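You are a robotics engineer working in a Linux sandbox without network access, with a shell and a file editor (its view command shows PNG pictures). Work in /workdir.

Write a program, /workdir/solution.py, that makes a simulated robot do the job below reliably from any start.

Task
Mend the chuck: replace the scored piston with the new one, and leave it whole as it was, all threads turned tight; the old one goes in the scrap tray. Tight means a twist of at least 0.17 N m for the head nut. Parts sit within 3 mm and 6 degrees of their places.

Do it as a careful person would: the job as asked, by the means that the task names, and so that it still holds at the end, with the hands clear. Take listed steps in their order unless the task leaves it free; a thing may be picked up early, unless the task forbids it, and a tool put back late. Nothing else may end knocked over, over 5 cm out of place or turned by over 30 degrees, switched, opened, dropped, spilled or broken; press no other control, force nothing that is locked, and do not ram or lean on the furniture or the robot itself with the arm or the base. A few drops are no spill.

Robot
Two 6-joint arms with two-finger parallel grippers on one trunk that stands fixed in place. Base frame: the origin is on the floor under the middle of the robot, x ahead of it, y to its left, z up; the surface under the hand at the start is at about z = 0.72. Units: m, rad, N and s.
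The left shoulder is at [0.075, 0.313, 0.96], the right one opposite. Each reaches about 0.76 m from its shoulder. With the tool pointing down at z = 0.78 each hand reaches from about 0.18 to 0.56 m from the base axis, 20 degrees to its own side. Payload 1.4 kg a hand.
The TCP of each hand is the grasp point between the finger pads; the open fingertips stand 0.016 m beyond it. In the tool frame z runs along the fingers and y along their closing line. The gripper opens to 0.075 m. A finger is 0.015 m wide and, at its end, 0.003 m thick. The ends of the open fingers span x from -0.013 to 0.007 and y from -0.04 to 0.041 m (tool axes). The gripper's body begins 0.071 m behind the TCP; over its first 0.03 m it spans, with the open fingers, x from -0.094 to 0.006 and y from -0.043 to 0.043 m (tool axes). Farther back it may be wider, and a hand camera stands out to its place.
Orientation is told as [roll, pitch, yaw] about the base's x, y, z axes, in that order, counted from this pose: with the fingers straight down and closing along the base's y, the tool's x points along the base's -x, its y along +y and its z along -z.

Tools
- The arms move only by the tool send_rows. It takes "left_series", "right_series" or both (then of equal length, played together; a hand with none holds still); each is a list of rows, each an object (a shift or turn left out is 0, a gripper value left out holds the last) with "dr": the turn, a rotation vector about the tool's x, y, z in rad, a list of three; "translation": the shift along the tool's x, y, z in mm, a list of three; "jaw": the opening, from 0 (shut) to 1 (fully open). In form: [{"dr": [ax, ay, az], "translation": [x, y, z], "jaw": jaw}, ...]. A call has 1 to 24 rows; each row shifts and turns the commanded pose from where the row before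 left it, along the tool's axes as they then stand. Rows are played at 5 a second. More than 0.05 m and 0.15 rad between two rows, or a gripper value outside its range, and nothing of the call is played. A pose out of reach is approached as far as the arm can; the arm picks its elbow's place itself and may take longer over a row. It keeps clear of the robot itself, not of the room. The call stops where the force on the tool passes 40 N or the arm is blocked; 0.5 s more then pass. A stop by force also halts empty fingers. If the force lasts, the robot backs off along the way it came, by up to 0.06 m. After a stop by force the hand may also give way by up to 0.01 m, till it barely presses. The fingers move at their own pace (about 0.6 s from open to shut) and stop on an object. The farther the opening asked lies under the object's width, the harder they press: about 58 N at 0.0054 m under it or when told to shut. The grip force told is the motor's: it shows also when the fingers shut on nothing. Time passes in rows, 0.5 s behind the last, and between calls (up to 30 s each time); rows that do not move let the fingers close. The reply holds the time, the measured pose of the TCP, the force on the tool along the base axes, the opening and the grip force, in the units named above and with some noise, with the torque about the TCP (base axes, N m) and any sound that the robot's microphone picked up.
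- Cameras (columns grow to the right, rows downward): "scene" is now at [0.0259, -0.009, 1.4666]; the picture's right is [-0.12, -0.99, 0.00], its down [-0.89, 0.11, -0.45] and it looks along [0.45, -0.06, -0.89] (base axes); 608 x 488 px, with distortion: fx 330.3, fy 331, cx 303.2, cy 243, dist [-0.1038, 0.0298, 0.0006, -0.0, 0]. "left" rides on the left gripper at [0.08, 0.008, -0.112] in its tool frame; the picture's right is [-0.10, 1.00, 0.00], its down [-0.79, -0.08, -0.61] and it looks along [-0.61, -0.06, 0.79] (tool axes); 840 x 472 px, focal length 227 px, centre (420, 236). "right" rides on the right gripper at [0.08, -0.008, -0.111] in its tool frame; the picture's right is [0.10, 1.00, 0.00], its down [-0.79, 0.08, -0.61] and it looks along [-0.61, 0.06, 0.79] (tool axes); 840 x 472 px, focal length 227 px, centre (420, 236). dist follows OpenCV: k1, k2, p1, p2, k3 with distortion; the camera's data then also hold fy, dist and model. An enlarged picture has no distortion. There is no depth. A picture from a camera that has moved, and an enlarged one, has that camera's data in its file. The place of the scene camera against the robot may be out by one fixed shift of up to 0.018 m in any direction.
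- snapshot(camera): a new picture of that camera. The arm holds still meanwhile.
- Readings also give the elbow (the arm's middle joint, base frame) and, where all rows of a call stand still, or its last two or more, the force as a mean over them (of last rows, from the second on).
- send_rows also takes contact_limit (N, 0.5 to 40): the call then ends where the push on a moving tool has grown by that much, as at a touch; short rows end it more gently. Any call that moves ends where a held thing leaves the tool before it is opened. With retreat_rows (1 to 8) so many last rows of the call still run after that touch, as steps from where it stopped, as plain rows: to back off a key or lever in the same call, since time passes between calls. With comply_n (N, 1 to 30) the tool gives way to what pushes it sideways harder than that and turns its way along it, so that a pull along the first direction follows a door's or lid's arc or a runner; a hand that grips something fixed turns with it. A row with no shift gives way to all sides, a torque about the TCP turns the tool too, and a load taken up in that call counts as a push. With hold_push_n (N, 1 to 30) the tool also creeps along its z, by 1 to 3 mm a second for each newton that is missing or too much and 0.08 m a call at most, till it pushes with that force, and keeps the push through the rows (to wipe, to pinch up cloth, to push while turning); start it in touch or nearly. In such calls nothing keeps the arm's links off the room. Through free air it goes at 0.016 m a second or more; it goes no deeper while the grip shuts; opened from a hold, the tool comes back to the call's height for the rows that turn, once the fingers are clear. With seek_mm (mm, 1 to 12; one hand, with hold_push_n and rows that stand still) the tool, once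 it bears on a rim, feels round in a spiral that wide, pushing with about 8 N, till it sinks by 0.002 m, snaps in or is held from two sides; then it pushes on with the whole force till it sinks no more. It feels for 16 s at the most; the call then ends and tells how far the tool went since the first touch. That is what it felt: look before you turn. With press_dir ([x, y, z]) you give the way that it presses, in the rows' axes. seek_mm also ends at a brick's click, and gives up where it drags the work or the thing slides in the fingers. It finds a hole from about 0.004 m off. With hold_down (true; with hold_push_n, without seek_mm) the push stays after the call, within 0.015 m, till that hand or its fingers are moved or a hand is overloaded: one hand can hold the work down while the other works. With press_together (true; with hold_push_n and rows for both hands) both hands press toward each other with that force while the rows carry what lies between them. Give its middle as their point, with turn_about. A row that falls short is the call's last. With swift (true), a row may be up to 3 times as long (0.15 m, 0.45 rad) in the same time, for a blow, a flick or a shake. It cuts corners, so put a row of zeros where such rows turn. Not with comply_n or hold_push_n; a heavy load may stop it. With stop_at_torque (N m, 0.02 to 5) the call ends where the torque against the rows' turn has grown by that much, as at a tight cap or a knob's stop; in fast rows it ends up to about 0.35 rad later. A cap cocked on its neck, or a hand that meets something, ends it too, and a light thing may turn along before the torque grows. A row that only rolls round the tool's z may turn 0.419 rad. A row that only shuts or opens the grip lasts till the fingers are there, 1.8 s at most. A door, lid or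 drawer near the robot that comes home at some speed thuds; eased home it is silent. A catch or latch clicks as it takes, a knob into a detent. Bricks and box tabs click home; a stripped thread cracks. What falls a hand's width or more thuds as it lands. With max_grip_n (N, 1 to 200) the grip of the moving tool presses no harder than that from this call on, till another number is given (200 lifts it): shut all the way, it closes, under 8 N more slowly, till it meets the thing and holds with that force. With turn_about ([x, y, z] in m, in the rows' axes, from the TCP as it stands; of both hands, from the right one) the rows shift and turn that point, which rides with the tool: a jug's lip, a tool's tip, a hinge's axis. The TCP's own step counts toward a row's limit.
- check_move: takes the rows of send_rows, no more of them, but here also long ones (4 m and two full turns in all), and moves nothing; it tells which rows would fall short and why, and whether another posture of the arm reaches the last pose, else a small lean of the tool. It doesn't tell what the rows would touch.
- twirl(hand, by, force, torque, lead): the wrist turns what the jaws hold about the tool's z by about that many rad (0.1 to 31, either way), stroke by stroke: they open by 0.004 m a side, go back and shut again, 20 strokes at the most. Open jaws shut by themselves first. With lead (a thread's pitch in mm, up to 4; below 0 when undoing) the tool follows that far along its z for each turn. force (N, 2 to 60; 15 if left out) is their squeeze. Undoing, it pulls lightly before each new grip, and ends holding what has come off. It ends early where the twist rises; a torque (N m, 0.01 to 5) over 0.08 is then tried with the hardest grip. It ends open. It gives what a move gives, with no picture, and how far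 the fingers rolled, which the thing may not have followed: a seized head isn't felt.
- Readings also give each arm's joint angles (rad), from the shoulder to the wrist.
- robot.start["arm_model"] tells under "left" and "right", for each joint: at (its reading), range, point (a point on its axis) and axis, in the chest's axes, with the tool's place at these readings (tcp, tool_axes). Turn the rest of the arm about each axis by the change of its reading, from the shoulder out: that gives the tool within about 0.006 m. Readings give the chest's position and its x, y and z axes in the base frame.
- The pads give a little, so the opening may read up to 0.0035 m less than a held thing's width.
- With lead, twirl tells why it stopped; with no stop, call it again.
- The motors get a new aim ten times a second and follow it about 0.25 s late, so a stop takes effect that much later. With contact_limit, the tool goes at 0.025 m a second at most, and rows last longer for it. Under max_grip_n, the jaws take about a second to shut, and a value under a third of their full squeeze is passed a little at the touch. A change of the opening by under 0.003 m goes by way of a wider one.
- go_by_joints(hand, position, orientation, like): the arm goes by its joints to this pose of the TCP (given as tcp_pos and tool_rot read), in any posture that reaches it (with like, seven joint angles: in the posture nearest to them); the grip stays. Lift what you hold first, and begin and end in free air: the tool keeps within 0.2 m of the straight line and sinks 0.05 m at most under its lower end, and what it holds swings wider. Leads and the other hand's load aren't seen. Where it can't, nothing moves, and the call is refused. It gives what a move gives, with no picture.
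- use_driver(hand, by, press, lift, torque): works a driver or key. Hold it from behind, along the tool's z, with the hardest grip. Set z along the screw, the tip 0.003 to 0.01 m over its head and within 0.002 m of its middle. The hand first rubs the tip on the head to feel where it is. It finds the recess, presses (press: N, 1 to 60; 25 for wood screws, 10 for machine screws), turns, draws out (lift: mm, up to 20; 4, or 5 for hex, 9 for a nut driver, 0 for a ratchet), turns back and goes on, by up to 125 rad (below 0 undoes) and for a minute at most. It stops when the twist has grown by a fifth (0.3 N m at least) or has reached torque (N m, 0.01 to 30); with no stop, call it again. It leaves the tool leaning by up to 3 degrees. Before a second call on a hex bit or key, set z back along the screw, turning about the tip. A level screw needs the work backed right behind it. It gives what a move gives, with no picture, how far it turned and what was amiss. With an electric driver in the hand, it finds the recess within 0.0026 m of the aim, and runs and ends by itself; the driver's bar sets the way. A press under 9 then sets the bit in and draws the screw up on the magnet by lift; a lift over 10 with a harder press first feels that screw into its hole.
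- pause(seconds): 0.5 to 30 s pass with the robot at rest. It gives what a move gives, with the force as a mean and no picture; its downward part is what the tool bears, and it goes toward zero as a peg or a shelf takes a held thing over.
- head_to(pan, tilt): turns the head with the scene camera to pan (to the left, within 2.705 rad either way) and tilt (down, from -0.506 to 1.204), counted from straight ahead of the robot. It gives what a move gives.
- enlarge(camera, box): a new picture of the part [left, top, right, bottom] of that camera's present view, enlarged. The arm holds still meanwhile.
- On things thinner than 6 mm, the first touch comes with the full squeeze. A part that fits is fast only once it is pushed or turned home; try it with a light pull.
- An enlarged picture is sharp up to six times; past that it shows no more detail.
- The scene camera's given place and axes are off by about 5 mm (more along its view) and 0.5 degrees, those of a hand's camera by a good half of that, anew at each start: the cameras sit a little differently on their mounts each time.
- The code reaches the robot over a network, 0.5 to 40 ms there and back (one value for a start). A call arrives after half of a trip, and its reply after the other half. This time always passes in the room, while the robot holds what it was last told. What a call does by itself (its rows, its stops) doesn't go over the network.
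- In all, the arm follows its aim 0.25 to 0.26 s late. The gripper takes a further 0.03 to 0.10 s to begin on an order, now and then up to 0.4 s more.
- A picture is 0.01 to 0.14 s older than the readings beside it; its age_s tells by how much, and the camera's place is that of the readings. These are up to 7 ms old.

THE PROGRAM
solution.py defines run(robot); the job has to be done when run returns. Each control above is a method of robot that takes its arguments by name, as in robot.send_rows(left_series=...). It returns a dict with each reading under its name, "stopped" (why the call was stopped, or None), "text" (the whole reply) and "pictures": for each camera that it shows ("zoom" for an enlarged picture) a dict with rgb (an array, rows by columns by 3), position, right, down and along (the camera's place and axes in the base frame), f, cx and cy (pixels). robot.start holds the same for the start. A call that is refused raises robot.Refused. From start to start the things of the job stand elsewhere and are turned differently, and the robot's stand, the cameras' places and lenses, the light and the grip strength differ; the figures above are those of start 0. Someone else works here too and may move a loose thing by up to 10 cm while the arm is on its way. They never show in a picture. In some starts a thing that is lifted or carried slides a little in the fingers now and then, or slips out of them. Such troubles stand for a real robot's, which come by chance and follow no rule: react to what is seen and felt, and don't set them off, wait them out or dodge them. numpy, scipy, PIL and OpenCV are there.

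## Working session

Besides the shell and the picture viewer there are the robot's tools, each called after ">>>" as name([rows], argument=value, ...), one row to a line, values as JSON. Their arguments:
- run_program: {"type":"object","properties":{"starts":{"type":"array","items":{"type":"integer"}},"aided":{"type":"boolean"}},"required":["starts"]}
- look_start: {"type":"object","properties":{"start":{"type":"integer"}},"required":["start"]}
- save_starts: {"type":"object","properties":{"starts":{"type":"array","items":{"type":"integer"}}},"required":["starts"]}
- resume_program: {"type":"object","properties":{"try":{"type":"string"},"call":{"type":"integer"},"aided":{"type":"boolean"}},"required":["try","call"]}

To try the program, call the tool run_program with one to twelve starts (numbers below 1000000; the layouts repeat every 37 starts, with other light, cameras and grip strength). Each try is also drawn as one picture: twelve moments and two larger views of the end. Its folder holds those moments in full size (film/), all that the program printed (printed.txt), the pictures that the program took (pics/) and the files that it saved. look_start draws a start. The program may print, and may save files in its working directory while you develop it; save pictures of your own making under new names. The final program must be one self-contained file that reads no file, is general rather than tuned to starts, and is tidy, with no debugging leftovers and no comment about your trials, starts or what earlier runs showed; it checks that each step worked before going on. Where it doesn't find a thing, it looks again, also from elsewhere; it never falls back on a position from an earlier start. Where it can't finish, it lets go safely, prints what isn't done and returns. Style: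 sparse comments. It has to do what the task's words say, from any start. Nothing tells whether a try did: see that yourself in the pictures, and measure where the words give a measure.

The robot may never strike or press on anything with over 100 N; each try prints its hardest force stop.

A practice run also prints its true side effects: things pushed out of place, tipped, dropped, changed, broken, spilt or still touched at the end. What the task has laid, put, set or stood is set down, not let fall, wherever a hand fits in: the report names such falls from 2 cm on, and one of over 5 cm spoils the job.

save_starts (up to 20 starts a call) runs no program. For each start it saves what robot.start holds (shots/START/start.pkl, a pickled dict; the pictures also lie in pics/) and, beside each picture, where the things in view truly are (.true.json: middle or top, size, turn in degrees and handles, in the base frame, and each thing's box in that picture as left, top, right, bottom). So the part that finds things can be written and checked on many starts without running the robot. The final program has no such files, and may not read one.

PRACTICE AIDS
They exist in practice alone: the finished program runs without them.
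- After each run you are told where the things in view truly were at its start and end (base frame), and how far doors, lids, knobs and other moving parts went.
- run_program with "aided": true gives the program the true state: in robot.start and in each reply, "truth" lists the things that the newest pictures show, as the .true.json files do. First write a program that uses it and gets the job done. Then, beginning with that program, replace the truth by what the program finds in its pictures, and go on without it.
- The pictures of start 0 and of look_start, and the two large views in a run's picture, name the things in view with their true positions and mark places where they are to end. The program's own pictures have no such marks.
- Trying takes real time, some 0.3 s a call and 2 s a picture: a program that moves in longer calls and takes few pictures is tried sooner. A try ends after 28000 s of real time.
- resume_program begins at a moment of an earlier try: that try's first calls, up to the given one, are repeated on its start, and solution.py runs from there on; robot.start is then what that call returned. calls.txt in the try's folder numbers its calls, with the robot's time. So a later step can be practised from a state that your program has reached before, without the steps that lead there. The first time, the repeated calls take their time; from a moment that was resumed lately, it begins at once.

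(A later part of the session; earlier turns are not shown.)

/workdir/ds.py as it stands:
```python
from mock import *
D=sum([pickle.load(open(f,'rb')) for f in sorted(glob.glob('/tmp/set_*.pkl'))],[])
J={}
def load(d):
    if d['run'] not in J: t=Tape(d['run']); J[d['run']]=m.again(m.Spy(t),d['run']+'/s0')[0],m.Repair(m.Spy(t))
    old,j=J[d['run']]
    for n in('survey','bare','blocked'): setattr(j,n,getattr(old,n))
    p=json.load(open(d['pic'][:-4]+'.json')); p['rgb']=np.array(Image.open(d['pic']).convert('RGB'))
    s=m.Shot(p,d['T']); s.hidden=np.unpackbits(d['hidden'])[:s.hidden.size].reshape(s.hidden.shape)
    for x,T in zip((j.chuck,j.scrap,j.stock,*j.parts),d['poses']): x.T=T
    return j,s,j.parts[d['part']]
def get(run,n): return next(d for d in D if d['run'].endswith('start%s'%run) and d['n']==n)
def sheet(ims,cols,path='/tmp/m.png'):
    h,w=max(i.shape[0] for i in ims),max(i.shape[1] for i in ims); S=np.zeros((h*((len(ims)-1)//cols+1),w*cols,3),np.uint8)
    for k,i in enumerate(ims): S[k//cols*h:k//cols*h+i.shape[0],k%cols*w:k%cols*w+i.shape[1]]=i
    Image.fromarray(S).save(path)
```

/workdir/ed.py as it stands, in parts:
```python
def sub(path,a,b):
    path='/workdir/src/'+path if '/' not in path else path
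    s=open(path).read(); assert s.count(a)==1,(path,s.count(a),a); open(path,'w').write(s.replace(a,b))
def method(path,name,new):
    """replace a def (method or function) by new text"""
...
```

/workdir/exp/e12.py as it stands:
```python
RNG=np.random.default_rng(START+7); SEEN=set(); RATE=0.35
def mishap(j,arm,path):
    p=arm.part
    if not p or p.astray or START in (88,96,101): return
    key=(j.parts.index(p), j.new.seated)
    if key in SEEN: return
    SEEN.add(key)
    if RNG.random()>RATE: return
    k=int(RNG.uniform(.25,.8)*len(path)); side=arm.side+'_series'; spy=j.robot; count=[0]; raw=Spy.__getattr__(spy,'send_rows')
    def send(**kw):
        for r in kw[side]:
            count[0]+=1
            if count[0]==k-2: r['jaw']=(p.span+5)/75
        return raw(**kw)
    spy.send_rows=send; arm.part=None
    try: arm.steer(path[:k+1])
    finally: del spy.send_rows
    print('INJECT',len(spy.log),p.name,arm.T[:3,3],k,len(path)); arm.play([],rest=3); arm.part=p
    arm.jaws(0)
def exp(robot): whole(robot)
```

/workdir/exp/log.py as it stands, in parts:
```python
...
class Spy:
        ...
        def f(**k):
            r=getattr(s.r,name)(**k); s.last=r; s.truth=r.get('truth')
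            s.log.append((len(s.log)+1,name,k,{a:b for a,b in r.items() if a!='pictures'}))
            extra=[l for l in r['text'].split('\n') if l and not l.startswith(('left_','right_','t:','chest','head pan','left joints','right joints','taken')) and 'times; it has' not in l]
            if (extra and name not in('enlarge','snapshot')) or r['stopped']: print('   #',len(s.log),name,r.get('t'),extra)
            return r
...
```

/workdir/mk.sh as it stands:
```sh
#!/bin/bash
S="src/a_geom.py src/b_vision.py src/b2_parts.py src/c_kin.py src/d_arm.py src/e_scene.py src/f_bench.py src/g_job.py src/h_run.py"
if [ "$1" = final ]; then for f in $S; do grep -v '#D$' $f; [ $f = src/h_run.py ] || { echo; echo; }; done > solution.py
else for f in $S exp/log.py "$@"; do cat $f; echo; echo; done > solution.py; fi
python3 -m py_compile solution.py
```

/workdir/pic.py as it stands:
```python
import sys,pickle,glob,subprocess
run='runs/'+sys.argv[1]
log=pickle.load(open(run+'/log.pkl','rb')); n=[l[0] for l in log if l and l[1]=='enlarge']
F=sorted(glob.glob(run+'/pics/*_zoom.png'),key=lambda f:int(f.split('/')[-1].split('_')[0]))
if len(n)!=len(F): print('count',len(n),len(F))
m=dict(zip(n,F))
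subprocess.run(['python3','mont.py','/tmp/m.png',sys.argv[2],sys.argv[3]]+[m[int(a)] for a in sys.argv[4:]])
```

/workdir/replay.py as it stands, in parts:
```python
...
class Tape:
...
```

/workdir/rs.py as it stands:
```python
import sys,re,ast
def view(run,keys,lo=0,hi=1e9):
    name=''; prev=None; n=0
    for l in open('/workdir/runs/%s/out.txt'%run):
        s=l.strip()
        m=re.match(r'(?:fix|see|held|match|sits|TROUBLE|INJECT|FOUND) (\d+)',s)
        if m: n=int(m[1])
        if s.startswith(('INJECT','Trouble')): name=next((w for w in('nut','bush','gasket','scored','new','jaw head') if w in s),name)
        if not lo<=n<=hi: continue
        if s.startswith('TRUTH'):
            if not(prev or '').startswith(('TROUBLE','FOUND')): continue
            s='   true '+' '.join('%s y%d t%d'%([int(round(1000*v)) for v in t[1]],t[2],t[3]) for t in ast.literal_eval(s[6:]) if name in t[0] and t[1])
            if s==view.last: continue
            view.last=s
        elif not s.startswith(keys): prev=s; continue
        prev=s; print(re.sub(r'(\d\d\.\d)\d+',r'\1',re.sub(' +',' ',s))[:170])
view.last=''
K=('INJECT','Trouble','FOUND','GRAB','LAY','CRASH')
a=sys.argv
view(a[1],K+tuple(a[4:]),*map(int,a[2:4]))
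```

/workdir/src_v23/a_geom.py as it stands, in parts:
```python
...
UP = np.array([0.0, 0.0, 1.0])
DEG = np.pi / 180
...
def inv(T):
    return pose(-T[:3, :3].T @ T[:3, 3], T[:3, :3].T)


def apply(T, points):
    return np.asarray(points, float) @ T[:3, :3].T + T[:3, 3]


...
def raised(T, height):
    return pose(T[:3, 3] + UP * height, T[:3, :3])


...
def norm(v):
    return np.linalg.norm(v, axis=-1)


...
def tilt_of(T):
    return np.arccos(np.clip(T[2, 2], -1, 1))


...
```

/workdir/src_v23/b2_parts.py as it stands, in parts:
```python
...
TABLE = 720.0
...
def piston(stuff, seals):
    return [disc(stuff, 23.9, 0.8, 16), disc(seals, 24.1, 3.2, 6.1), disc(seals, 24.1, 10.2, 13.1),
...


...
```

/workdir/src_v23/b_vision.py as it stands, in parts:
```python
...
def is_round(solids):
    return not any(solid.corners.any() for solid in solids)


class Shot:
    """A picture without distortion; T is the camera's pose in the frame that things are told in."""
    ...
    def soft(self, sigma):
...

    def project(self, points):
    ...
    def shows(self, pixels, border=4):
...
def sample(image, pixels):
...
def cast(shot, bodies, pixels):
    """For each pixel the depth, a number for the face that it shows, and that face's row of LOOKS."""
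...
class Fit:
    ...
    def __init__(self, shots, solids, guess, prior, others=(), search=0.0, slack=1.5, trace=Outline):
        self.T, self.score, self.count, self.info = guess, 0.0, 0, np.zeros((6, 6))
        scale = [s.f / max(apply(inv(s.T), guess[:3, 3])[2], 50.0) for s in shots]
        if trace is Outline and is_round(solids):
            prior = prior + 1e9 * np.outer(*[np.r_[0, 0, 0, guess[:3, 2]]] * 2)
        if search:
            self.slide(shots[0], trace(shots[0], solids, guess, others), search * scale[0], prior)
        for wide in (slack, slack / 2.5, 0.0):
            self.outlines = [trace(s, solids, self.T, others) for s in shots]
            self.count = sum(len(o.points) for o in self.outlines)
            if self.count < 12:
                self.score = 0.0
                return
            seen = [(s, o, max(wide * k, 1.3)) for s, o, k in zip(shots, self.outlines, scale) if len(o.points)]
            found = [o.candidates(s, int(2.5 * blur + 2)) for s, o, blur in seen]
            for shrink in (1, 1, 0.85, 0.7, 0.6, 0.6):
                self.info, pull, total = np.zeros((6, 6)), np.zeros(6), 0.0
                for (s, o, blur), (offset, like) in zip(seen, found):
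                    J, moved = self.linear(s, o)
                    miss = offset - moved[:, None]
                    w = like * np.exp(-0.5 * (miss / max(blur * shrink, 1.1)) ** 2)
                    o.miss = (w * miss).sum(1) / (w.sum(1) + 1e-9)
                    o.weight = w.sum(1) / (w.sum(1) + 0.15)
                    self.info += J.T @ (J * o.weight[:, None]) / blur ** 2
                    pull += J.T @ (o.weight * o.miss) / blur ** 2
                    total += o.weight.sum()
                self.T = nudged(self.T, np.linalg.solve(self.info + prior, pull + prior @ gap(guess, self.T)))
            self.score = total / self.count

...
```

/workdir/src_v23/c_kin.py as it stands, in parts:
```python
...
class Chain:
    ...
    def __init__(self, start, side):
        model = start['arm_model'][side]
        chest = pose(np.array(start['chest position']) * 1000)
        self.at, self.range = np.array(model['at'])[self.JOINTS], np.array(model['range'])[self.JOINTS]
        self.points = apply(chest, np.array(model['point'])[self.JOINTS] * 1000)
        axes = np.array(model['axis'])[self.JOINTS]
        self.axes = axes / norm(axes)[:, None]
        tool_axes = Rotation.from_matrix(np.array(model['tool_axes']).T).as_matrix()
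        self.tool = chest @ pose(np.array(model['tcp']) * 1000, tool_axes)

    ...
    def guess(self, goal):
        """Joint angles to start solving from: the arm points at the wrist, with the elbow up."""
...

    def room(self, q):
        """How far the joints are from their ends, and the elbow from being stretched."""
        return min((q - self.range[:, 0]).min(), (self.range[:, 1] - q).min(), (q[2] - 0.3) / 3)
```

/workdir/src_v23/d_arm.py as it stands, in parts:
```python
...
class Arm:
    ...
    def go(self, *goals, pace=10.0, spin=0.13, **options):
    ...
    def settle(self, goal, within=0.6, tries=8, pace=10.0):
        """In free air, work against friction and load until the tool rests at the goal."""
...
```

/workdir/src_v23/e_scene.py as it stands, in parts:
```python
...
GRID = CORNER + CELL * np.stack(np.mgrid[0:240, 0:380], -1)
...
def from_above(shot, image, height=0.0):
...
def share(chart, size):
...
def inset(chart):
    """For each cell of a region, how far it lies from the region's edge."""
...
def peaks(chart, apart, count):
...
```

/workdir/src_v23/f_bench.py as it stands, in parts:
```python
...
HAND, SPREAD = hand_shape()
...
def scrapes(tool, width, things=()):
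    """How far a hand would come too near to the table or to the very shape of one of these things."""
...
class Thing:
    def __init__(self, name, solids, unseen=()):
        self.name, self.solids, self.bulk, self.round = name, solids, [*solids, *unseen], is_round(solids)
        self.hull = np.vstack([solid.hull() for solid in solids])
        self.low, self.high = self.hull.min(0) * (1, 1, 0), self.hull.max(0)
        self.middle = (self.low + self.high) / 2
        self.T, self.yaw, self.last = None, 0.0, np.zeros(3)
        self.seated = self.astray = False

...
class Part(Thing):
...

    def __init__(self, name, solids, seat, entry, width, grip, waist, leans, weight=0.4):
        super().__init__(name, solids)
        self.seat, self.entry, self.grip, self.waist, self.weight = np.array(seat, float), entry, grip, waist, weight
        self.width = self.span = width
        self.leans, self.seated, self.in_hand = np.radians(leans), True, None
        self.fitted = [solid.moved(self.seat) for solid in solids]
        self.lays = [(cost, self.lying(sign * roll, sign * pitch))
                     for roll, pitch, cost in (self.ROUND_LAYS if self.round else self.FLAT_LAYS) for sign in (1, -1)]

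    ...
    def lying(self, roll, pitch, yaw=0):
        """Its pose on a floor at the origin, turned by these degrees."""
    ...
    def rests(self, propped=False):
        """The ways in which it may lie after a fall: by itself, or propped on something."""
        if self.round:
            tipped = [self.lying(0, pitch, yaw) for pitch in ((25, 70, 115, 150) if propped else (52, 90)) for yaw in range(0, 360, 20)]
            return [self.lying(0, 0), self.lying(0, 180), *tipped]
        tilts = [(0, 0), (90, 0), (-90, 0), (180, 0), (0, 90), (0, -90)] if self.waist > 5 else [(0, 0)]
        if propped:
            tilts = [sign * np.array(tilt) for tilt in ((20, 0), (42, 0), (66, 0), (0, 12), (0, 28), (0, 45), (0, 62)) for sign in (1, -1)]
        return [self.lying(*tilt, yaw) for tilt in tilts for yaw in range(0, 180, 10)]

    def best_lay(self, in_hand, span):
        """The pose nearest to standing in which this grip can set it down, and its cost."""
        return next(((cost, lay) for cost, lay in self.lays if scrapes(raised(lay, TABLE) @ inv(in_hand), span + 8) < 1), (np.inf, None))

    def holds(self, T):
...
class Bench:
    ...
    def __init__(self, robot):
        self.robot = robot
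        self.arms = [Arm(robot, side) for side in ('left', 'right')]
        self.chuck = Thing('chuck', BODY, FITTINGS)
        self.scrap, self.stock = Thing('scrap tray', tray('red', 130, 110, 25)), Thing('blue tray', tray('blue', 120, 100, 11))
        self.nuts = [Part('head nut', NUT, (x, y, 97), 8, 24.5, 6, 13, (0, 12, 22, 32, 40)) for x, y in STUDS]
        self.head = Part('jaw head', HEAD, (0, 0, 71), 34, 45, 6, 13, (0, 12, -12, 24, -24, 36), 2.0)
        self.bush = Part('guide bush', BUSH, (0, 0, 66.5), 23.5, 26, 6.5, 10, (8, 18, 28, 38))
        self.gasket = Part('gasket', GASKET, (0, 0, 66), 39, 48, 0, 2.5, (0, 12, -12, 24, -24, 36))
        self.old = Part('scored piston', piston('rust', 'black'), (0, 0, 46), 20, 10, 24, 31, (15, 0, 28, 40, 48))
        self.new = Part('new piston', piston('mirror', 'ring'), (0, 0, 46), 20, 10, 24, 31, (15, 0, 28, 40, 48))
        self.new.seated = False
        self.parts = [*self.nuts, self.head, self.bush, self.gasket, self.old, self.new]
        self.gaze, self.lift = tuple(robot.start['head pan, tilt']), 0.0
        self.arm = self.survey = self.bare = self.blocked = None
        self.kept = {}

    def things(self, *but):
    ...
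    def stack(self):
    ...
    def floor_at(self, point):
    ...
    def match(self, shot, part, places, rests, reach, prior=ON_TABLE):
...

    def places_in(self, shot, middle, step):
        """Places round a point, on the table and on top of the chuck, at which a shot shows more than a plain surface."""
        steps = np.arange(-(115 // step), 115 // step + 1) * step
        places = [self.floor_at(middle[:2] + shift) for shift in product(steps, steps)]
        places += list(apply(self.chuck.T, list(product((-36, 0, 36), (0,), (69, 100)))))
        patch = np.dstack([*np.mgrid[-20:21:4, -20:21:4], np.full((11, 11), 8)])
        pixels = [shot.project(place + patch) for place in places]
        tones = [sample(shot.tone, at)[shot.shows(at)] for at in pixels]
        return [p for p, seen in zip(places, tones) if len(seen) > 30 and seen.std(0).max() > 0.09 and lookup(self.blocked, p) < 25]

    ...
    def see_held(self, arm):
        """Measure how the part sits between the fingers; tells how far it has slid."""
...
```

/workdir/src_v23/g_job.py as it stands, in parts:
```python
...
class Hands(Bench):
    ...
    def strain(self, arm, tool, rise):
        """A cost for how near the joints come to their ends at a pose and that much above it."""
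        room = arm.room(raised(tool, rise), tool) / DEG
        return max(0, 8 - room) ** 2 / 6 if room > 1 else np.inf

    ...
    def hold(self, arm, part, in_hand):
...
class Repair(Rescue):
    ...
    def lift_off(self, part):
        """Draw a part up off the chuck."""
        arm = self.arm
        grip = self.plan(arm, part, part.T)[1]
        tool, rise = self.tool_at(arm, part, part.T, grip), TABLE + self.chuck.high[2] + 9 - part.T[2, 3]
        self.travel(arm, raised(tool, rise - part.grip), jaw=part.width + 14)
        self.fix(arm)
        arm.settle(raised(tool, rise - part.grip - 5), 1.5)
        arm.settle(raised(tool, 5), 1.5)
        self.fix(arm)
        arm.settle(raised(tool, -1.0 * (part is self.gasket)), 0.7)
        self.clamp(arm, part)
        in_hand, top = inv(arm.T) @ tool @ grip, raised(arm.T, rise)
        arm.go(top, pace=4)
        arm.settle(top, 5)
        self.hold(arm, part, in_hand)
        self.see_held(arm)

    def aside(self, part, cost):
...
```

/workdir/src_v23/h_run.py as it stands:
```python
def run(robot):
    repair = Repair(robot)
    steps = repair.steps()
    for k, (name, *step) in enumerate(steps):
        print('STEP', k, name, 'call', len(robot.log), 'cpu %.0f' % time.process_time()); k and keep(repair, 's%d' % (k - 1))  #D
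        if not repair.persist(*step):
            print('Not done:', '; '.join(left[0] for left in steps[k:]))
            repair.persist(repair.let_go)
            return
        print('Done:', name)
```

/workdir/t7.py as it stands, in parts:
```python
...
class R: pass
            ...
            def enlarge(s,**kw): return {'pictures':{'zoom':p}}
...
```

```bash
cd /workdir && python3 - <<'E'
exec(open('ed.py').read())
sub('c_kin.py',"""        self.points = apply(chest""","""        self.range[2, 0] = 0.3
        self.points = apply(chest""")
method('c_kin.py','room','''
    def room(self, q):
        """How far the joints are from their ends, the elbow from being stretched and the wrist from folding sideways."""
        low, high = q - self.range[:, 0], self.range[:, 1] - q
        return min(low.min(), high.min(), low[2] / 3, 60 * DEG - abs(q[4] - np.pi / 2))
''')
sub('f_bench.py',"""        return next(((cost, lay) for cost, lay in self.lays if scrapes(raised(lay, TABLE) @ inv(in_hand), span + 8) < 1), (np.inf, None))
""","""        for cost, lay in self.lays:
            tool = raised(lay, TABLE) @ inv(in_hand)
            if tool[2, 2] < -0.55 and scrapes(tool, span + 8) < 1:
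                return cost, lay
        return np.inf, None
""")
sub('g_job.py',"""        room = arm.room(raised(tool, rise), tool) / DEG
""","""        if (self.STAND - apply(tool, HAND)[:, ::2]).min(1).max() > 25:
            return np.inf
        room = arm.room(raised(tool, rise), tool) / DEG
""")
sub('g_job.py',"""        in_hand, top = inv(arm.T) @ tool @ grip, raised(arm.T, rise)
        arm.go(top, pace=4)
        arm.settle(top, 5)
        self.hold(arm, part, in_hand)
        self.see_held(arm)
""","""        self.hold(arm, part, inv(arm.T) @ tool @ grip)
        stages = [raised(arm.T, min(height, rise)) for height in (12, 24, rise)]
        for stage in stages:
            arm.go(stage, pace=4)
        arm.settle(stages[-1], 5)
        self.see_held(arm)
""")
sub('g_job.py','''"""Draw a part up off the chuck."""''','''"""Draw a part up off the chuck; in stages, as fingers that lose it would shut on the piston's stem."""''')
E
grep -n "STAND" src/*.py; grep -n "stand" -i exp/*.py | head; python3 rs.py 023_start4 0 2000 | tail -20; python3 cmdlog.py 023_start4 0 0 2>&1 | tail -3
```

```text
src/g_job.py:10:    STAND = np.array([180.0, 915.0])
src/g_job.py:21:        depths.append((self.STAND - points[:, ::2]).min(1).max())
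src/g_job.py:66:            tip[0] = max(tip[0], self.STAND[0] + 80)
src/g_job.py:94:        if (self.STAND - apply(tool, HAND)[:, ::2]).min(1).max() > 25:
GRAB jaw head cost 3.5 right 45 z axis [-0.1 0.59 -0.8 ] y axis [-0.99 -0.16 -0. ] lay 2
GRAB jaw head cost 0.5 right 45 z axis [-0.09 0.59 -0.8 ] y axis [-0.99 -0.15 -0. ] lay 2
LAY jaw head 2 cpu 488
FOUND 353 jaw head [283.9 12.2 737.0] 0.2516569171931196
 true [283, 3, 737] y150 t0
INJECT 387 gasket [388.2 281.6 881.0] 8 28
Trouble: the gasket has slipped.
 true [450, 258, 736] y-82 t166
FOUND 395 gasket [449.7 269.7 735.5] 12.5
Trouble: the gasket lies where no hand gets hold of it.
FOUND 400 gasket [449.3 269.8 736.6] 13.2
Trouble: the gasket lies where no hand gets hold of it.
FOUND 405 gasket [449.3 269.8 736.6] 13.2
Trouble: the gasket lies where no hand gets hold of it.
FOUND 410 gasket [449.5 269.7 736.5] 13.4
Trouble: the gasket lies where no hand gets hold of it.
FOUND 415 gasket [449.3 269.8 736.6] 13.1
Trouble: the gasket lies where no hand gets hold of it.
FOUND 420 gasket [449.4 269.8 736.6] 13.3
Trouble: the gasket lies where no hand gets hold of it.
```

```bash
cd /workdir && ./mk.sh exp/e12.py && cat > /tmp/a.py <<'E'
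from ds import *
for r in (0,4,9,18,22):
    t=Tape('023_start%d'%r); n=min(t.pics); t.n=n-1; s=m.Shot(t.enlarge()['pictures']['zoom'])
    out=[]
    for y in (-150,0,150):
        xs=np.arange(100,260); v=sample(s.tone,s.project(np.c_[xs,0*xs+y,0*xs+893])[None])[0,:,0]; out.append(xs[np.argmax(np.diff(v))])
    print(r,out)
E
PYTHONPATH=. python3 /tmp/a.py; python3 pic.py 023_start4 2 0.9 395 400
```

```text
Traceback (most recent call last):
  File "/tmp/a.py", line 1, in <module>
    from ds import *
  File "/workdir/ds.py", line 1, in <module>
    from mock import *
  File "/workdir/mock.py", line 4, in <module>
    m=types.ModuleType('sol'); sys.modules['sol']=m; exec(compile(open('/workdir/solution.py').read(),'solution.py','exec'),m.__dict__)
                                                     ~~~~^^^^^^^^^^^^^^^^^^^^^^^^^^^^^^^^^^^^^^^^^^^^^^^^^^^^^^^^^^^^^^^^^^^^^^^^^^^^^^
  File "solution.py", line 4, in <module>
    import cv2
ModuleNotFoundError: No module named 'cv2'
```

View /tmp/m.png

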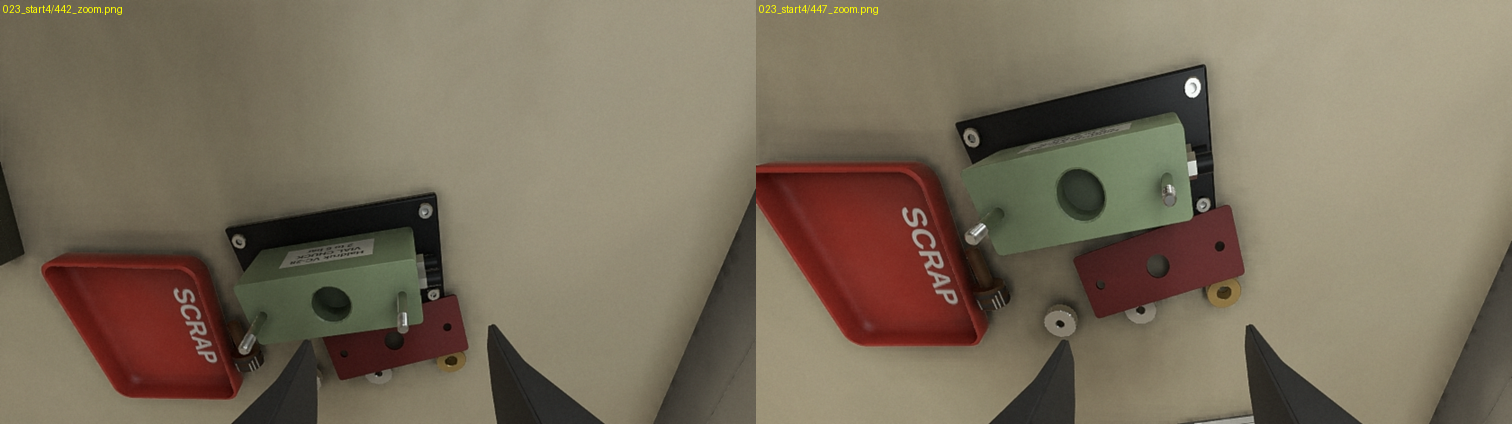

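```bash
cd /workdir && cp /tmp/a.py t37.py && python3 t37.py; cat > t38.py <<'E'
from ds import *
import collections
print(len(D), collections.Counter((d['run'][9:],d['part']) for d in D))
E
python3 t38.py
```

```text
0 [152, 185, 154]
4 [158, 156, 156]
9 [227, 227, 175]
18 [234, 159, 159]
22 [187, 152, 153]
175 Counter({('5', 0): 21, ('88', 0): 21, ('5', 1): 17, ('22', 2): 11, ('36', 1): 10, ('4', 2): 10, ('18', 1): 8, ('9', 6): 7, ('22', 5): 6, ('4', 4): 6, ('18', 0): 6, ('18', 2): 6, ('22', 0): 5, ('32', 2): 5, ('22', 3): 4, ('36', 5): 4, ('11', 2): 4, ('0', 3): 4, ('0', 5): 4, ('18', 5): 4, ('4', 0): 3, ('31', 1): 1, ('31', 4): 1, ('31', 3): 1, ('36', 4): 1, ('36', 2): 1, ('36', 0): 1, ('0', 2): 1, ('9', 2): 1, ('9', 4): 1})
```

```bash
cd /workdir && python3 - <<'E'
exec(open('ed.py').read())
sub('g_job.py',"min(1).max() > 25:","min(1).max() > 22:")
method('f_bench.py','places_in','''
    def places_in(self, shot, part):
        """Places where a shot shows more than the bare table and the known things, the most striking first."""
        pixels = np.stack(np.meshgrid(*[np.arange(1, n, 3) for n in shot.size]), -1)
        bodies = [(thing.bulk, thing.T) for thing in self.things(part)]
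        face = cast(shot, bodies, pixels.reshape(-1, 2))[1].reshape(pixels.shape[:2]).astype(np.float32)
        known = cv2.resize(cv2.morphologyEx(face, cv2.MORPH_GRADIENT, np.ones((2, 2))), tuple(shot.size)) + shot.hidden
        known = cv2.dilate(known, np.ones((15, 15))) > 0
        detail = cv2.GaussianBlur(norm((shot.soft(0.7) - shot.soft(2.5)) * (1, 0.4, 0.4)), (0, 0), 3)
        odd = from_above(shot, (detail > 4 * np.median(detail)) & ~known, 10) & (inset(self.bare) > 6)
        return [self.floor_at(at) for at in peaks(share(share(odd, part.size), part.size / 2) - 0.04, 0.8 * part.size, 6)]
''')
sub('f_bench.py',"""        self.middle = (self.low + self.high) / 2
""","""        self.middle, self.size = (self.low + self.high) / 2, np.mean(np.sort(self.high - self.low)[1:])
""")
sub('f_bench.py',"""            tipped = [self.lying(0, pitch, yaw) for pitch in ((25, 70, 115, 150) if propped else (52, 90)) for yaw in range(0, 360, 20)]
""","""            tipped = [self.lying(0, pitch, yaw) for pitch in ((25, 70, 115, 150) if propped else self.tips) for yaw in range(0, 360, 20)]
""")
sub('f_bench.py',"leans, weight=0.4):","leans, tips=(), weight=0.4):")
sub('f_bench.py',"self.leans, self.seated, self.in_hand = np.radians(leans), True, None","self.leans, self.tips, self.seated, self.in_hand = np.radians(leans), tips, True, None")
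sub('f_bench.py',"(0, 12, 22, 32, 40))","(0, 12, 22, 32, 40), (54, 90))")
sub('f_bench.py',"(0, 12, -12, 24, -24, 36), 2.0)","(0, 12, -12, 24, -24, 36), weight=2.0)")
sub('f_bench.py',"(8, 18, 28, 38))","(8, 18, 28, 38), (42, 90))")
sub('f_bench.py',"piston('rust', 'black'), (0, 0, 46), 20, 10, 24, 31, (15, 0, 28, 40, 48))","piston('rust', 'black'), (0, 0, 46), 20, 10, 24, 31, (15, 0, 28, 40, 48), (90, 104))")
sub('f_bench.py',"piston('mirror', 'ring'), (0, 0, 46), 20, 10, 24, 31, (15, 0, 28, 40, 48))","piston('mirror', 'ring'), (0, 0, 46), 20, 10, 24, 31, (15, 0, 28, 40, 48), (90, 104))")
sub('b_vision.py',"if trace is Outline and is_round(solids):","if trace is Outline and is_round(solids) and abs(guess[2, 2]) > 0.95:")
E
./mk.sh exp/e12.py; cat > t38.py <<'E'
from ds import *
for d in D[int(sys.argv[1])::2]:
    j,s,p=load(d)
    if not d['truth']: continue
    c=d['truth'][0]; t0=time.process_time(); P=j.places_in(s,p); t1=time.process_time()
    px=s.project(c); vis=s.shows(px) and cast(s,j.bodies(p),px[None])[0][0]>apply(inv(s.T),c)[2]-15
    dist=[norm((q-c)[:2]) for q in P]
    with contextlib.redirect_stdout(io.StringIO()): f=j.match(s,p,P,p.rests(),.6*p.size) if P else m.NO_MATCH
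    print(d['run'][9:],d['n'],p.name[-6:],'%.1fpx'%(s.f/apply(inv(s.T),c)[2]),'vis' if vis else '---','t%d z%d'%(d['truth'][2],c[2]),'n',len(P),'rank %d d %d'%(np.argmin(dist),min(dist)) if P else '','|','%.2f d%d t%d'%(f.merit,norm(apply(f.T,p.middle)-c),tilt_of(f.T)/DEG) if f.merit else '','cpu %.1f %.1f'%(t1-t0,time.process_time()-t1),flush=True)
E
(python3 t38.py 0 > /tmp/o0 & python3 t38.py 1 > /tmp/o1; wait); sort -n -k1,1 -k2,2 /tmp/o0 /tmp/o1 | awk '{k=$1" "$2; if(k!=p)print; p=k}' | awk '$4+0<2.2' | cut -c1-90
```

```text
0 197 e bush 1.5px vis t0 z727 n 6 rank 0 d 8 | 0.67 d2 t0 cpu 0.4 2.0
0 200 e bush 3.8px vis t0 z727 n 6 rank 5 d 83 | 0.24 d231 t89 cpu 0.5 1.7
0 219 e bush 1.4px vis t0 z727 n 6 rank 0 d 1 | 0.68 d3 t0 cpu 0.5 1.9
0 256 piston 2.0px vis t90 z732 n 6 rank 0 d 200 | 0.19 d283 t90 cpu 0.3 3.4
0 260 piston 1.8px vis t90 z732 n 6 rank 1 d 156 | 0.28 d145 t90 cpu 0.3 3.7
0 286 piston 1.5px vis t0 z742 n 6 rank 1 d 1 | 0.60 d1 t0 cpu 0.4 3.2
0 429 e bush 1.5px vis t0 z727 n 6 rank 0 d 2 | 0.68 d3 t0 cpu 0.6 1.8
0 471 w head 1.7px vis t0 z737 n 6 rank 0 d 13 | 0.77 d1 t0 cpu 0.4 15.3
4 96 ad nut 1.5px --- t0 z729 n 6 rank 1 d 149 | 0.41 d144 t54 cpu 0.5 1.8
4 100 ad nut 1.5px vis t0 z729 n 6 rank 3 d 151 | 0.51 d302 t53 cpu 0.6 1.7
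4 123 ad nut 1.5px vis t0 z729 n 6 rank 0 d 4 | 0.72 d0 t0 cpu 0.3 2.0
4 207 w head 1.8px vis t180 z737 n 6 rank 0 d 13 | 0.75 d0 t179 cpu 0.5 13.5
4 211 w head 1.5px vis t180 z737 n 6 rank 0 d 33 | 0.75 d0 t179 cpu 0.4 19.0
4 214 w head 2.1px vis t180 z737 n 3 rank 0 d 30 | 0.51 d25 t179 cpu 0.3 5.5
4 256 w head 1.5px vis t180 z737 n 6 rank 0 d 30 | 0.74 d1 t179 cpu 0.4 17.2
4 259 w head 1.6px vis t180 z737 n 6 rank 0 d 21 | 0.75 d1 t179 cpu 0.5 14.8
4 264 w head 2.1px vis t180 z737 n 4 rank 1 d 19 | 0.74 d1 t179 cpu 0.4 6.5
4 291 w head 1.7px vis t90 z776 n 6 rank 2 d 18 | 0.47 d6 t90 cpu 0.5 17.5
4 294 w head 1.8px vis t90 z776 n 6 rank 1 d 27 | 0.62 d2 t90 cpu 0.3 14.0
4 297 w head 1.1px --- t90 z776 n 2 rank 1 d 143 | 0.59 d254 t179 cpu 0.3 3.6
4 301 w head 5.3px --- t90 z776 n 4 rank 2 d 145 | 0.47 d150 t179 cpu 0.3 9.3
4 395 gasket 1.3px vis t166 z736 n 6 rank 2 d 30 | 0.54 d1 t0 cpu 0.4 2.6
4 400 gasket 1.5px vis t166 z736 n 6 rank 0 d 32 | 0.57 d1 t0 cpu 0.5 2.9
4 405 gasket 1.5px vis t166 z736 n 6 rank 0 d 32 | 0.57 d1 t0 cpu 0.4 2.9
4 410 gasket 1.5px vis t166 z736 n 6 rank 0 d 32 | 0.57 d1 t0 cpu 0.5 2.9
4 415 gasket 1.5px vis t166 z736 n 6 rank 1 d 32 | 0.57 d1 t0 cpu 0.4 2.8
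4 420 gasket 1.5px vis t166 z736 n 6 rank 0 d 32 | 0.58 d1 t0 cpu 0.4 3.0
5 102 ad nut 1.3px vis t53 z731 n 6 rank 0 d 3 | 0.55 d6 t54 cpu 0.6 1.8
5 107 ad nut 1.5px vis t53 z731 n 6 rank 0 d 3 | 0.55 d7 t54 cpu 0.6 1.9
5 114 ad nut 2.4px --- t53 z731 n 6 rank 1 d 9 | 0.55 d6 t53 cpu 0.6 1.7
5 121 ad nut 1.2px --- t53 z731 n 6 rank 5 d 175 | 0.45 d277 t53 cpu 0.6 2.0
5 124 ad nut 4.4px vis t53 z731 n 6 rank 0 d 2 | 0.69 d0 t53 cpu 0.5 1.9
5 164 ad nut 1.6px vis t56 z731 n 6 rank 0 d 0 |  cpu 0.3 1.8
5 168 ad nut 1.5px vis t56 z731 n 6 rank 0 d 0 | 0.56 d6 t89 cpu 0.3 1.9
5 175 ad nut 2.6px --- t56 z731 n 6 rank 0 d 62 | 0.47 d350 t53 cpu 0.3 1.8
5 182 ad nut 1.3px vis t56 z731 n 6 rank 1 d 8 | 0.60 d8 t53 cpu 0.5 1.9
5 188 ad nut 4.2px vis t56 z731 n 6 rank 5 d 234 | 0.41 d294 t53 cpu 0.5 1.6
5 196 ad nut 1.6px vis t56 z731 n 6 rank 0 d 0 |  cpu 0.4 1.9
5 200 ad nut 1.5px vis t56 z731 n 6 rank 0 d 0 | 0.54 d3 t90 cpu 0.4 1.9
5 207 ad nut 2.6px --- t56 z731 n 6 rank 0 d 62 | 0.45 d351 t53 cpu 0.4 1.8
5 214 ad nut 1.2px vis t56 z731 n 6 rank 1 d 8 | 0.61 d8 t89 cpu 0.3 1.8
5 220 ad nut 4.1px vis t56 z731 n 6 rank 5 d 264 | 0.39 d349 t53 cpu 0.3 1.3
5 226 ad nut 1.6px vis t56 z731 n 6 rank 0 d 0 | 0.53 d78 t89 cpu 0.4 1.9
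5 232 ad nut 1.5px vis t56 z731 n 6 rank 0 d 0 |  cpu 0.5 2.0
5 239 ad nut 2.6px --- t56 z731 n 6 rank 3 d 61 |  cpu 0.4 1.7
5 246 ad nut 1.2px vis t56 z731 n 6 rank 1 d 8 | 0.56 d8 t53 cpu 0.5 1.9
5 280 ad nut 4.3px vis t56 z731 n 6 rank 1 d 0 |  cpu 0.4 1.9
5 301 ad nut 1.6px vis t0 z729 n 6 rank 0 d 3 | 0.72 d1 t0 cpu 0.4 2.0
5 384 ad nut 1.2px vis t180 z729 n 6 rank 0 d 5 | 0.68 d1 t179 cpu 0.4 1.6
5 388 ad nut 2.5px --- t180 z729 n 6 rank 1 d 131 | 0.44 d182 t53 cpu 0.6 1.9
5 395 ad nut 0.9px --- t180 z729 n 6 rank 4 d 329 | 0.44 d405 t53 cpu 0.4 1.9
5 402 ad nut 8.8px --- t180 z729 n 6 rank 4 d 261 | 0.44 d394 t53 cpu 0.5 2.0
5 414 ad nut 4.1px vis t180 z729 n 6 rank 0 d 228 | 0.43 d408 t53 cpu 0.5 1.7
5 442 ad nut 1.4px vis t90 z733 n 6 rank 0 d 5 | 0.57 d7 t54 cpu 0.4 1.7
5 445 ad nut 1.5px vis t90 z733 n 6 rank 0 d 3 | 0.52 d7 t53 cpu 0.4 1.6
5 448 ad nut 1.0px --- t90 z733 n 6 rank 5 d 337 | 0.41 d429 t90 cpu 0.4 1.8
5 452 ad nut 6.6px --- t90 z733 n 6 rank 3 d 221 | 0.47 d411 t54 cpu 0.5 2.0
5 499 ad nut 1.0px --- t90 z733 n 6 rank 5 d 337 | 0.44 d420 t53 cpu 0.5 1.8
5 505 ad nut 6.5px --- t90 z733 n 6 rank 3 d 229 |  cpu 0.4 1.9
5 554 ad nut 1.0px --- t90 z733 n 6 rank 5 d 255 | 0.48 d423 t89 cpu 0.5 1.8
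5 560 ad nut 6.8px --- t90 z733 n 6 rank 3 d 221 | 0.43 d406 t54 cpu 0.4 2.1
5 612 ad nut 1.0px --- t90 z733 n 6 rank 5 d 342 |  cpu 0.3 1.8
5 618 ad nut 6.8px --- t90 z733 n 6 rank 3 d 222 |  cpu 0.4 1.9
5 662 ad nut 1.0px --- t90 z733 n 6 rank 5 d 343 | 0.46 d428 t53 cpu 0.5 1.9
5 668 ad nut 6.7px --- t90 z733 n 6 rank 3 d 221 | 0.49 d406 t54 cpu 0.6 1.9
9 174 w head 1.9px vis t0 z737 n 6 rank 0 d 12 | 0.77 d1 t0 cpu 0.3 13.4
9 212 gasket 1.4px vis t0 z723 n 6 rank 0 d 14 | 0.67 d1 t0 cpu 0.3 3.2
9 291 piston 1.1px vis t0 z742 n 6 rank 0 d 2 | 0.68 d1 t0 cpu 0.3 3.0
9 312 piston 1.2px vis t0 z742 n 6 rank 1 d 2 | 0.68 d1 t0 cpu 0.6 3.2
9 332 piston 1.2px vis t0 z742 n 6 rank 1 d 2 | 0.68 d0 t0 cpu 0.4 2.9
11 288 w head 1.4px vis t180 z737 n 5 rank 0 d 8 | 0.73 d1 t179 cpu 0.2 11.3
11 291 w head 2.3px vis t180 z737 n 6 rank 1 d 11 | 0.72 d1 t179 cpu 0.4 10.8
11 313 w head 1.7px vis t90 z776 n 6 rank 1 d 8 | 0.63 d1 t90 cpu 0.3 14.7
11 316 w head 2.6px vis t90 z776 n 3 rank 2 d 25 | 0.67 d1 t89 cpu 0.3 7.6
18 90 ad nut 2.1px vis t0 z834 n 6 rank 0 d 149 | 0.51 d202 t53 cpu 0.5 1.5
18 94 ad nut 1.9px vis t0 z834 n 6 rank 0 d 157 | 0.53 d294 t53 cpu 0.4 1.6
18 99 ad nut 2.6px vis t0 z834 n 6 rank 5 d 155 | 0.48 d192 t53 cpu 0.4 2.0
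18 102 ad nut 4.2px vis t0 z834 n 6 rank 5 d 145 | 0.49 d186 t54 cpu 0.4 2.0
18 121 ad nut 1.4px vis t0 z729 n 6 rank 2 d 217 | 0.51 d229 t53 cpu 0.5 1.6
18 125 ad nut 1.5px vis t0 z729 n 6 rank 0 d 2 | 0.74 d0 t0 cpu 0.4 1.4
18 194 ad nut 1.4px vis t0 z729 n 6 rank 1 d 3 | 0.74 d0 t0 cpu 0.4 1.6
18 198 ad nut 1.4px vis t0 z729 n 6 rank 1 d 6 | 0.73 d0 t0 cpu 0.4 1.5
18 203 ad nut 1.3px vis t0 z729 n 6 rank 3 d 1 | 0.73 d0 t0 cpu 0.4 2.0
18 210 ad nut 2.0px vis t0 z729 n 6 rank 5 d 199 | 0.51 d219 t54 cpu 0.5 1.8
18 234 ad nut 1.4px vis t0 z729 n 6 rank 4 d 1 | 0.71 d0 t0 cpu 0.4 1.8
18 237 ad nut 1.5px vis t0 z729 n 6 rank 0 d 1 | 0.73 d1 t0 cpu 0.6 1.9
18 240 ad nut 1.1px --- t0 z729 n 6 rank 4 d 253 | 0.48 d270 t53 cpu 0.5 2.0
18 244 ad nut 3.0px --- t0 z729 n 6 rank 5 d 251 | 0.48 d277 t54 cpu 0.5 1.8
18 280 w head 2.1px vis t90 z742 n 6 rank 0 d 19 | 0.47 d280 t179 cpu 0.4 9.0
18 284 w head 2.3px --- t90 z742 n 6 rank 3 d 32 | 0.45 d348 t89 cpu 0.5 14.7
18 291 w head 1.6px vis t90 z742 n 6 rank 0 d 7 | 0.58 d2 t90 cpu 0.3 16.9
18 296 w head 1.9px vis t90 z742 n 6 rank 1 d 16 | 0.39 d19 t179 cpu 0.3 15.2
18 304 w head 2.3px vis t90 z742 n 4 rank 0 d 1 | 0.63 d1 t90 cpu 0.4 8.9
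18 333 w head 1.6px vis t0 z737 n 6 rank 0 d 13 | 0.79 d1 t0 cpu 0.4 15.8
18 391 piston 1.5px vis t104 z730 n 6 rank 4 d 3 | 0.66 d1 t103 cpu 0.4 3.4
18 421 piston 1.5px vis t0 z742 n 6 rank 2 d 2 | 0.57 d1 t0 cpu 0.4 2.9
18 424 piston 1.6px vis t0 z742 n 6 rank 0 d 2 | 0.59 d0 t0 cpu 0.4 3.3
22 99 ad nut 1.7px vis t180 z729 n 6 rank 4 d 1 | 0.74 d1 t179 cpu 0.4 1.6
22 102 ad nut 3.6px vis t180 z729 n 6 rank 0 d 2 | 0.70 d3 t179 cpu 0.4 1.6
22 112 ad nut 1.4px vis t180 z729 n 6 rank 0 d 1 | 0.75 d0 t179 cpu 0.4 1.7
22 115 ad nut 3.6px vis t180 z729 n 6 rank 0 d 2 | 0.70 d3 t179 cpu 0.4 1.6
22 126 ad nut 1.7px vis t180 z729 n 6 rank 0 d 0 | 0.70 d3 t179 cpu 0.4 1.8
22 219 w head 2.4px --- t180 z737 n 6 rank 4 d 26 | 0.58 d2 t179 cpu 0.4 10.7
22 223 w head 2.5px --- t180 z737 n 6 rank 3 d 41 | 0.60 d1 t179 cpu 0.5 15.0
22 230 w head 1.5px vis t180 z737 n 6 rank 0 d 26 | 0.63 d1 t179 cpu 0.3 16.4
22 237 w head 2.0px vis t180 z737 n 6 rank 1 d 21 | 0.68 d3 t179 cpu 0.2 16.0
22 246 w head 2.1px vis t180 z737 n 2 rank 1 d 9 | 0.74 d1 t179 cpu 0.3 3.3
22 270 w head 1.8px vis t90 z776 n 6 rank 0 d 27 | 0.58 d1 t89 cpu 0.3 16.1
22 273 w head 1.8px vis t90 z776 n 6 rank 3 d 28 | 0.55 d1 t89 cpu 0.4 15.8
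22 279 w head 3.2px --- t90 z776 n 5 rank 3 d 115 | 0.31 d217 t89 cpu 0.3 12.3
22 285 w head 1.4px --- t90 z776 n 5 rank 4 d 178 | 0.00 d166 t89 cpu 0.3 13.1
22 290 w head 2.7px vis t77 z778 n 6 rank 2 d 41 | 0.44 d692 t90 cpu 0.5 12.7
22 295 w head 1.7px vis t0 z737 n 6 rank 0 d 16 | 0.78 d1 t0 cpu 0.4 16.1
22 317 e bush 1.1px vis t180 z727 n 6 rank 2 d 12 | 0.67 d2 t0 cpu 0.6 1.9
22 321 e bush 1.2px vis t180 z727 n 6 rank 2 d 4 | 0.65 d3 t0 cpu 0.4 2.4
22 326 e bush 2.5px --- t180 z727 n 6 rank 5 d 76 |  cpu 0.5 2.6
22 331 e bush 1.1px --- t180 z727 n 6 rank 3 d 86 | 0.32 d113 t41 cpu 0.4 2.2
22 375 piston 1.2px vis t90 z732 n 6 rank 0 d 5 | 0.56 d1 t90 cpu 0.4 3.4
22 379 piston 1.5px vis t90 z732 n 6 rank 0 d 5 | 0.64 d1 t90 cpu 0.3 3.0
22 383 piston 1.1px --- t90 z732 n 6 rank 4 d 187 |  cpu 0.5 5.3
22 412 piston 1.4px vis t90 z732 n 6 rank 0 d 5 | 0.60 d1 t90 cpu 0.4 3.9
31 165 ad nut 1.5px vis t0 z729 n 6 rank 0 d 6 | 0.70 d0 t0 cpu 0.3 1.9
31 227 gasket 1.5px vis t0 z723 n 6 rank 0 d 15 | 0.67 d1 t0 cpu 0.3 3.5
31 359 e bush 1.6px vis t0 z727 n 6 rank 0 d 0 | 0.71 d3 t0 cpu 0.4 2.4
32 203 w head 2.5px --- t180 z737 n 3 rank 0 d 42 | 0.43 d212 t89 cpu 0.4 5.6
32 207 w head 1.7px vis t180 z737 n 6 rank 0 d 20 | 0.72 d1 t179 cpu 0.3 15.9
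32 211 w head 2.2px vis t180 z737 n 1 rank 0 d 25 | 0.76 d1 t179 cpu 0.3 1.8
32 239 w head 1.8px vis t90 z776 n 6 rank 0 d 25 | 0.40 d4 t90 cpu 0.3 16.8
32 242 w head 2.8px vis t90 z776 n 6 rank 2 d 26 | 0.66 d1 t89 cpu 0.3 14.7
36 156 ad nut 2.1px vis t1 z826 n 6 rank 5 d 34 | 0.34 d434 t54 cpu 0.3 1.3
36 160 ad nut 2.4px vis t1 z826 n 6 rank 0 d 251 | 0.51 d351 t53 cpu 0.4 1.7
36 165 ad nut 2.1px vis t1 z826 n 6 rank 4 d 77 | 0.50 d287 t54 cpu 0.5 1.8
36 172 ad nut 2.5px vis t1 z826 n 6 rank 4 d 252 | 0.49 d281 t53 cpu 0.6 1.8
36 212 ad nut 2.4px vis t1 z826 n 6 rank 1 d 251 | 0.43 d282 t54 cpu 0.5 1.4
36 217 ad nut 2.7px vis t1 z826 n 6 rank 5 d 19 | 0.50 d280 t54 cpu 0.5 1.6
36 220 ad nut 3.5px vis t1 z826 n 6 rank 5 d 33 | 0.54 d280 t90 cpu 0.5 1.8
36 223 ad nut 3.7px vis t1 z826 n 6 rank 4 d 33 | 0.40 d290 t90 cpu 0.5 1.8
36 253 ad nut 1.4px vis t0 z729 n 6 rank 2 d 4 | 0.72 d1 t0 cpu 0.6 1.7
36 257 ad nut 1.5px vis t0 z729 n 6 rank 0 d 3 | 0.73 d1 t0 cpu 0.3 1.7
36 322 gasket 1.4px vis t0 z723 n 6 rank 0 d 15 | 0.63 d1 t0 cpu 0.5 2.9
36 339 piston 1.4px vis t90 z732 n 6 rank 2 d 8 | 0.51 d1 t90 cpu 0.3 2.8
36 342 piston 1.4px vis t90 z732 n 6 rank 2 d 12 | 0.53 d2 t89 cpu 0.4 2.5
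36 345 piston 1.2px vis t90 z732 n 6 rank 1 d 14 | 0.49 d3 t89 cpu 0.5 3.2
36 522 w head 1.6px vis t0 z737 n 6 rank 0 d 20 | 0.77 d1 t0 cpu 0.3 15.8
36 671 ad nut 1.5px vis t0 z729 n 5 rank 0 d 5 | 0.73 d1 t0 cpu 0.3 1.6
88 542 ad nut 1.3px vis t53 z731 n 6 rank 0 d 4 | 0.53 d9 t54 cpu 0.5 1.7
88 546 ad nut 2.1px vis t53 z731 n 6 rank 3 d 0 | 0.58 d544 t89 cpu 0.5 1.9
88 550 ad nut 1.0px --- t53 z731 n 6 rank 2 d 217 |  cpu 0.4 1.7
88 555 ad nut 5.6px --- t53 z731 n 6 rank 1 d 429 | 0.54 d440 t53 cpu 0.5 1.6
88 588 ad nut 4.2px vis t53 z731 n 6 rank 5 d 296 | 0.42 d384 t179 cpu 0.5 1.6
88 595 ad nut 1.5px vis t53 z731 n 6 rank 3 d 0 | 0.52 d5 t90 cpu 0.5 1.6
88 598 ad nut 1.7px vis t53 z731 n 6 rank 1 d 0 | 0.47 d5 t90 cpu 0.3 1.9
88 601 ad nut 1.0px --- t53 z731 n 6 rank 2 d 217 |  cpu 0.3 1.7
88 605 ad nut 5.7px --- t53 z731 n 6 rank 0 d 432 | 0.46 d434 t54 cpu 0.5 1.6
88 652 ad nut 1.0px --- t53 z731 n 6 rank 2 d 213 |  cpu 0.4 1.7
88 659 ad nut 5.6px --- t53 z731 n 6 rank 5 d 424 | 0.47 d439 t54 cpu 0.4 1.7
88 693 ad nut 1.0px --- t53 z731 n 6 rank 2 d 217 |  cpu 0.5 1.7
88 697 ad nut 5.7px --- t53 z731 n 6 rank 1 d 432 | 0.49 d440 t53 cpu 0.5 1.6
88 700 ad nut 4.3px vis t53 z731 n 6 rank 0 d 0 | 0.45 d3 t54 cpu 0.5 2.0
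88 705 ad nut 1.5px vis t53 z731 n 6 rank 3 d 4 | 0.53 d4 t89 cpu 0.5 1.7
88 708 ad nut 1.7px vis t53 z731 n 6 rank 0 d 0 | 0.50 d5 t89 cpu 0.3 1.8
88 711 ad nut 1.0px --- t53 z731 n 6 rank 3 d 217 |  cpu 0.4 1.8
88 715 ad nut 5.5px --- t53 z731 n 6 rank 2 d 429 | 0.49 d440 t53 cpu 0.5 1.7
88 764 ad nut 1.0px --- t53 z731 n 6 rank 2 d 217 |  cpu 0.4 2.1
88 770 ad nut 5.6px --- t53 z731 n 6 rank 5 d 424 | 0.50 d440 t53 cpu 0.4 1.7
88 784 ad nut 4.2px vis t53 z731 n 6 rank 0 d 335 | 0.23 d257 t90 cpu 0.3 1.8
```

```bash
cd /workdir && cat > t39.py <<'E'
from ds import *
ims=[]
a=sys.argv[1:]
for r,n in zip(a[::2],a[1::2]):
    d=get(r,int(n)); j,s,p=load(d); P=j.places_in(s,p); im=np.clip(s.rgb*1.2,0,255).astype(np.uint8)
    for c in cv2.findContours(j.bare.astype(np.uint8),cv2.RETR_LIST,cv2.CHAIN_APPROX_NONE)[0]:
        w=np.c_[GRID[c[:,0,1],c[:,0,0]],np.full(len(c),TABLE)]; w=w[apply(inv(s.T),w)[:,2]>20]
        for q in s.project(w): cv2.circle(im,tuple(q.astype(int).tolist()),1,(0,0,255),-1)
    for k,q in enumerate(P): at=tuple(s.project(q+UP*10).astype(int).tolist()); cv2.circle(im,at,20,(0,255,0),2); cv2.putText(im,str(k),(at[0]+20,at[1]),0,.9,(255,255,0),2)
    ims.append(cv2.resize(im,None,fx=.6,fy=.6,interpolation=cv2.INTER_AREA))
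sheet(ims,3)
E
python3 t39.py 4 100 0 256 5 164 5 448 18 121 18 391 22 99 88 546 88 595
```

```text
(no output)
```

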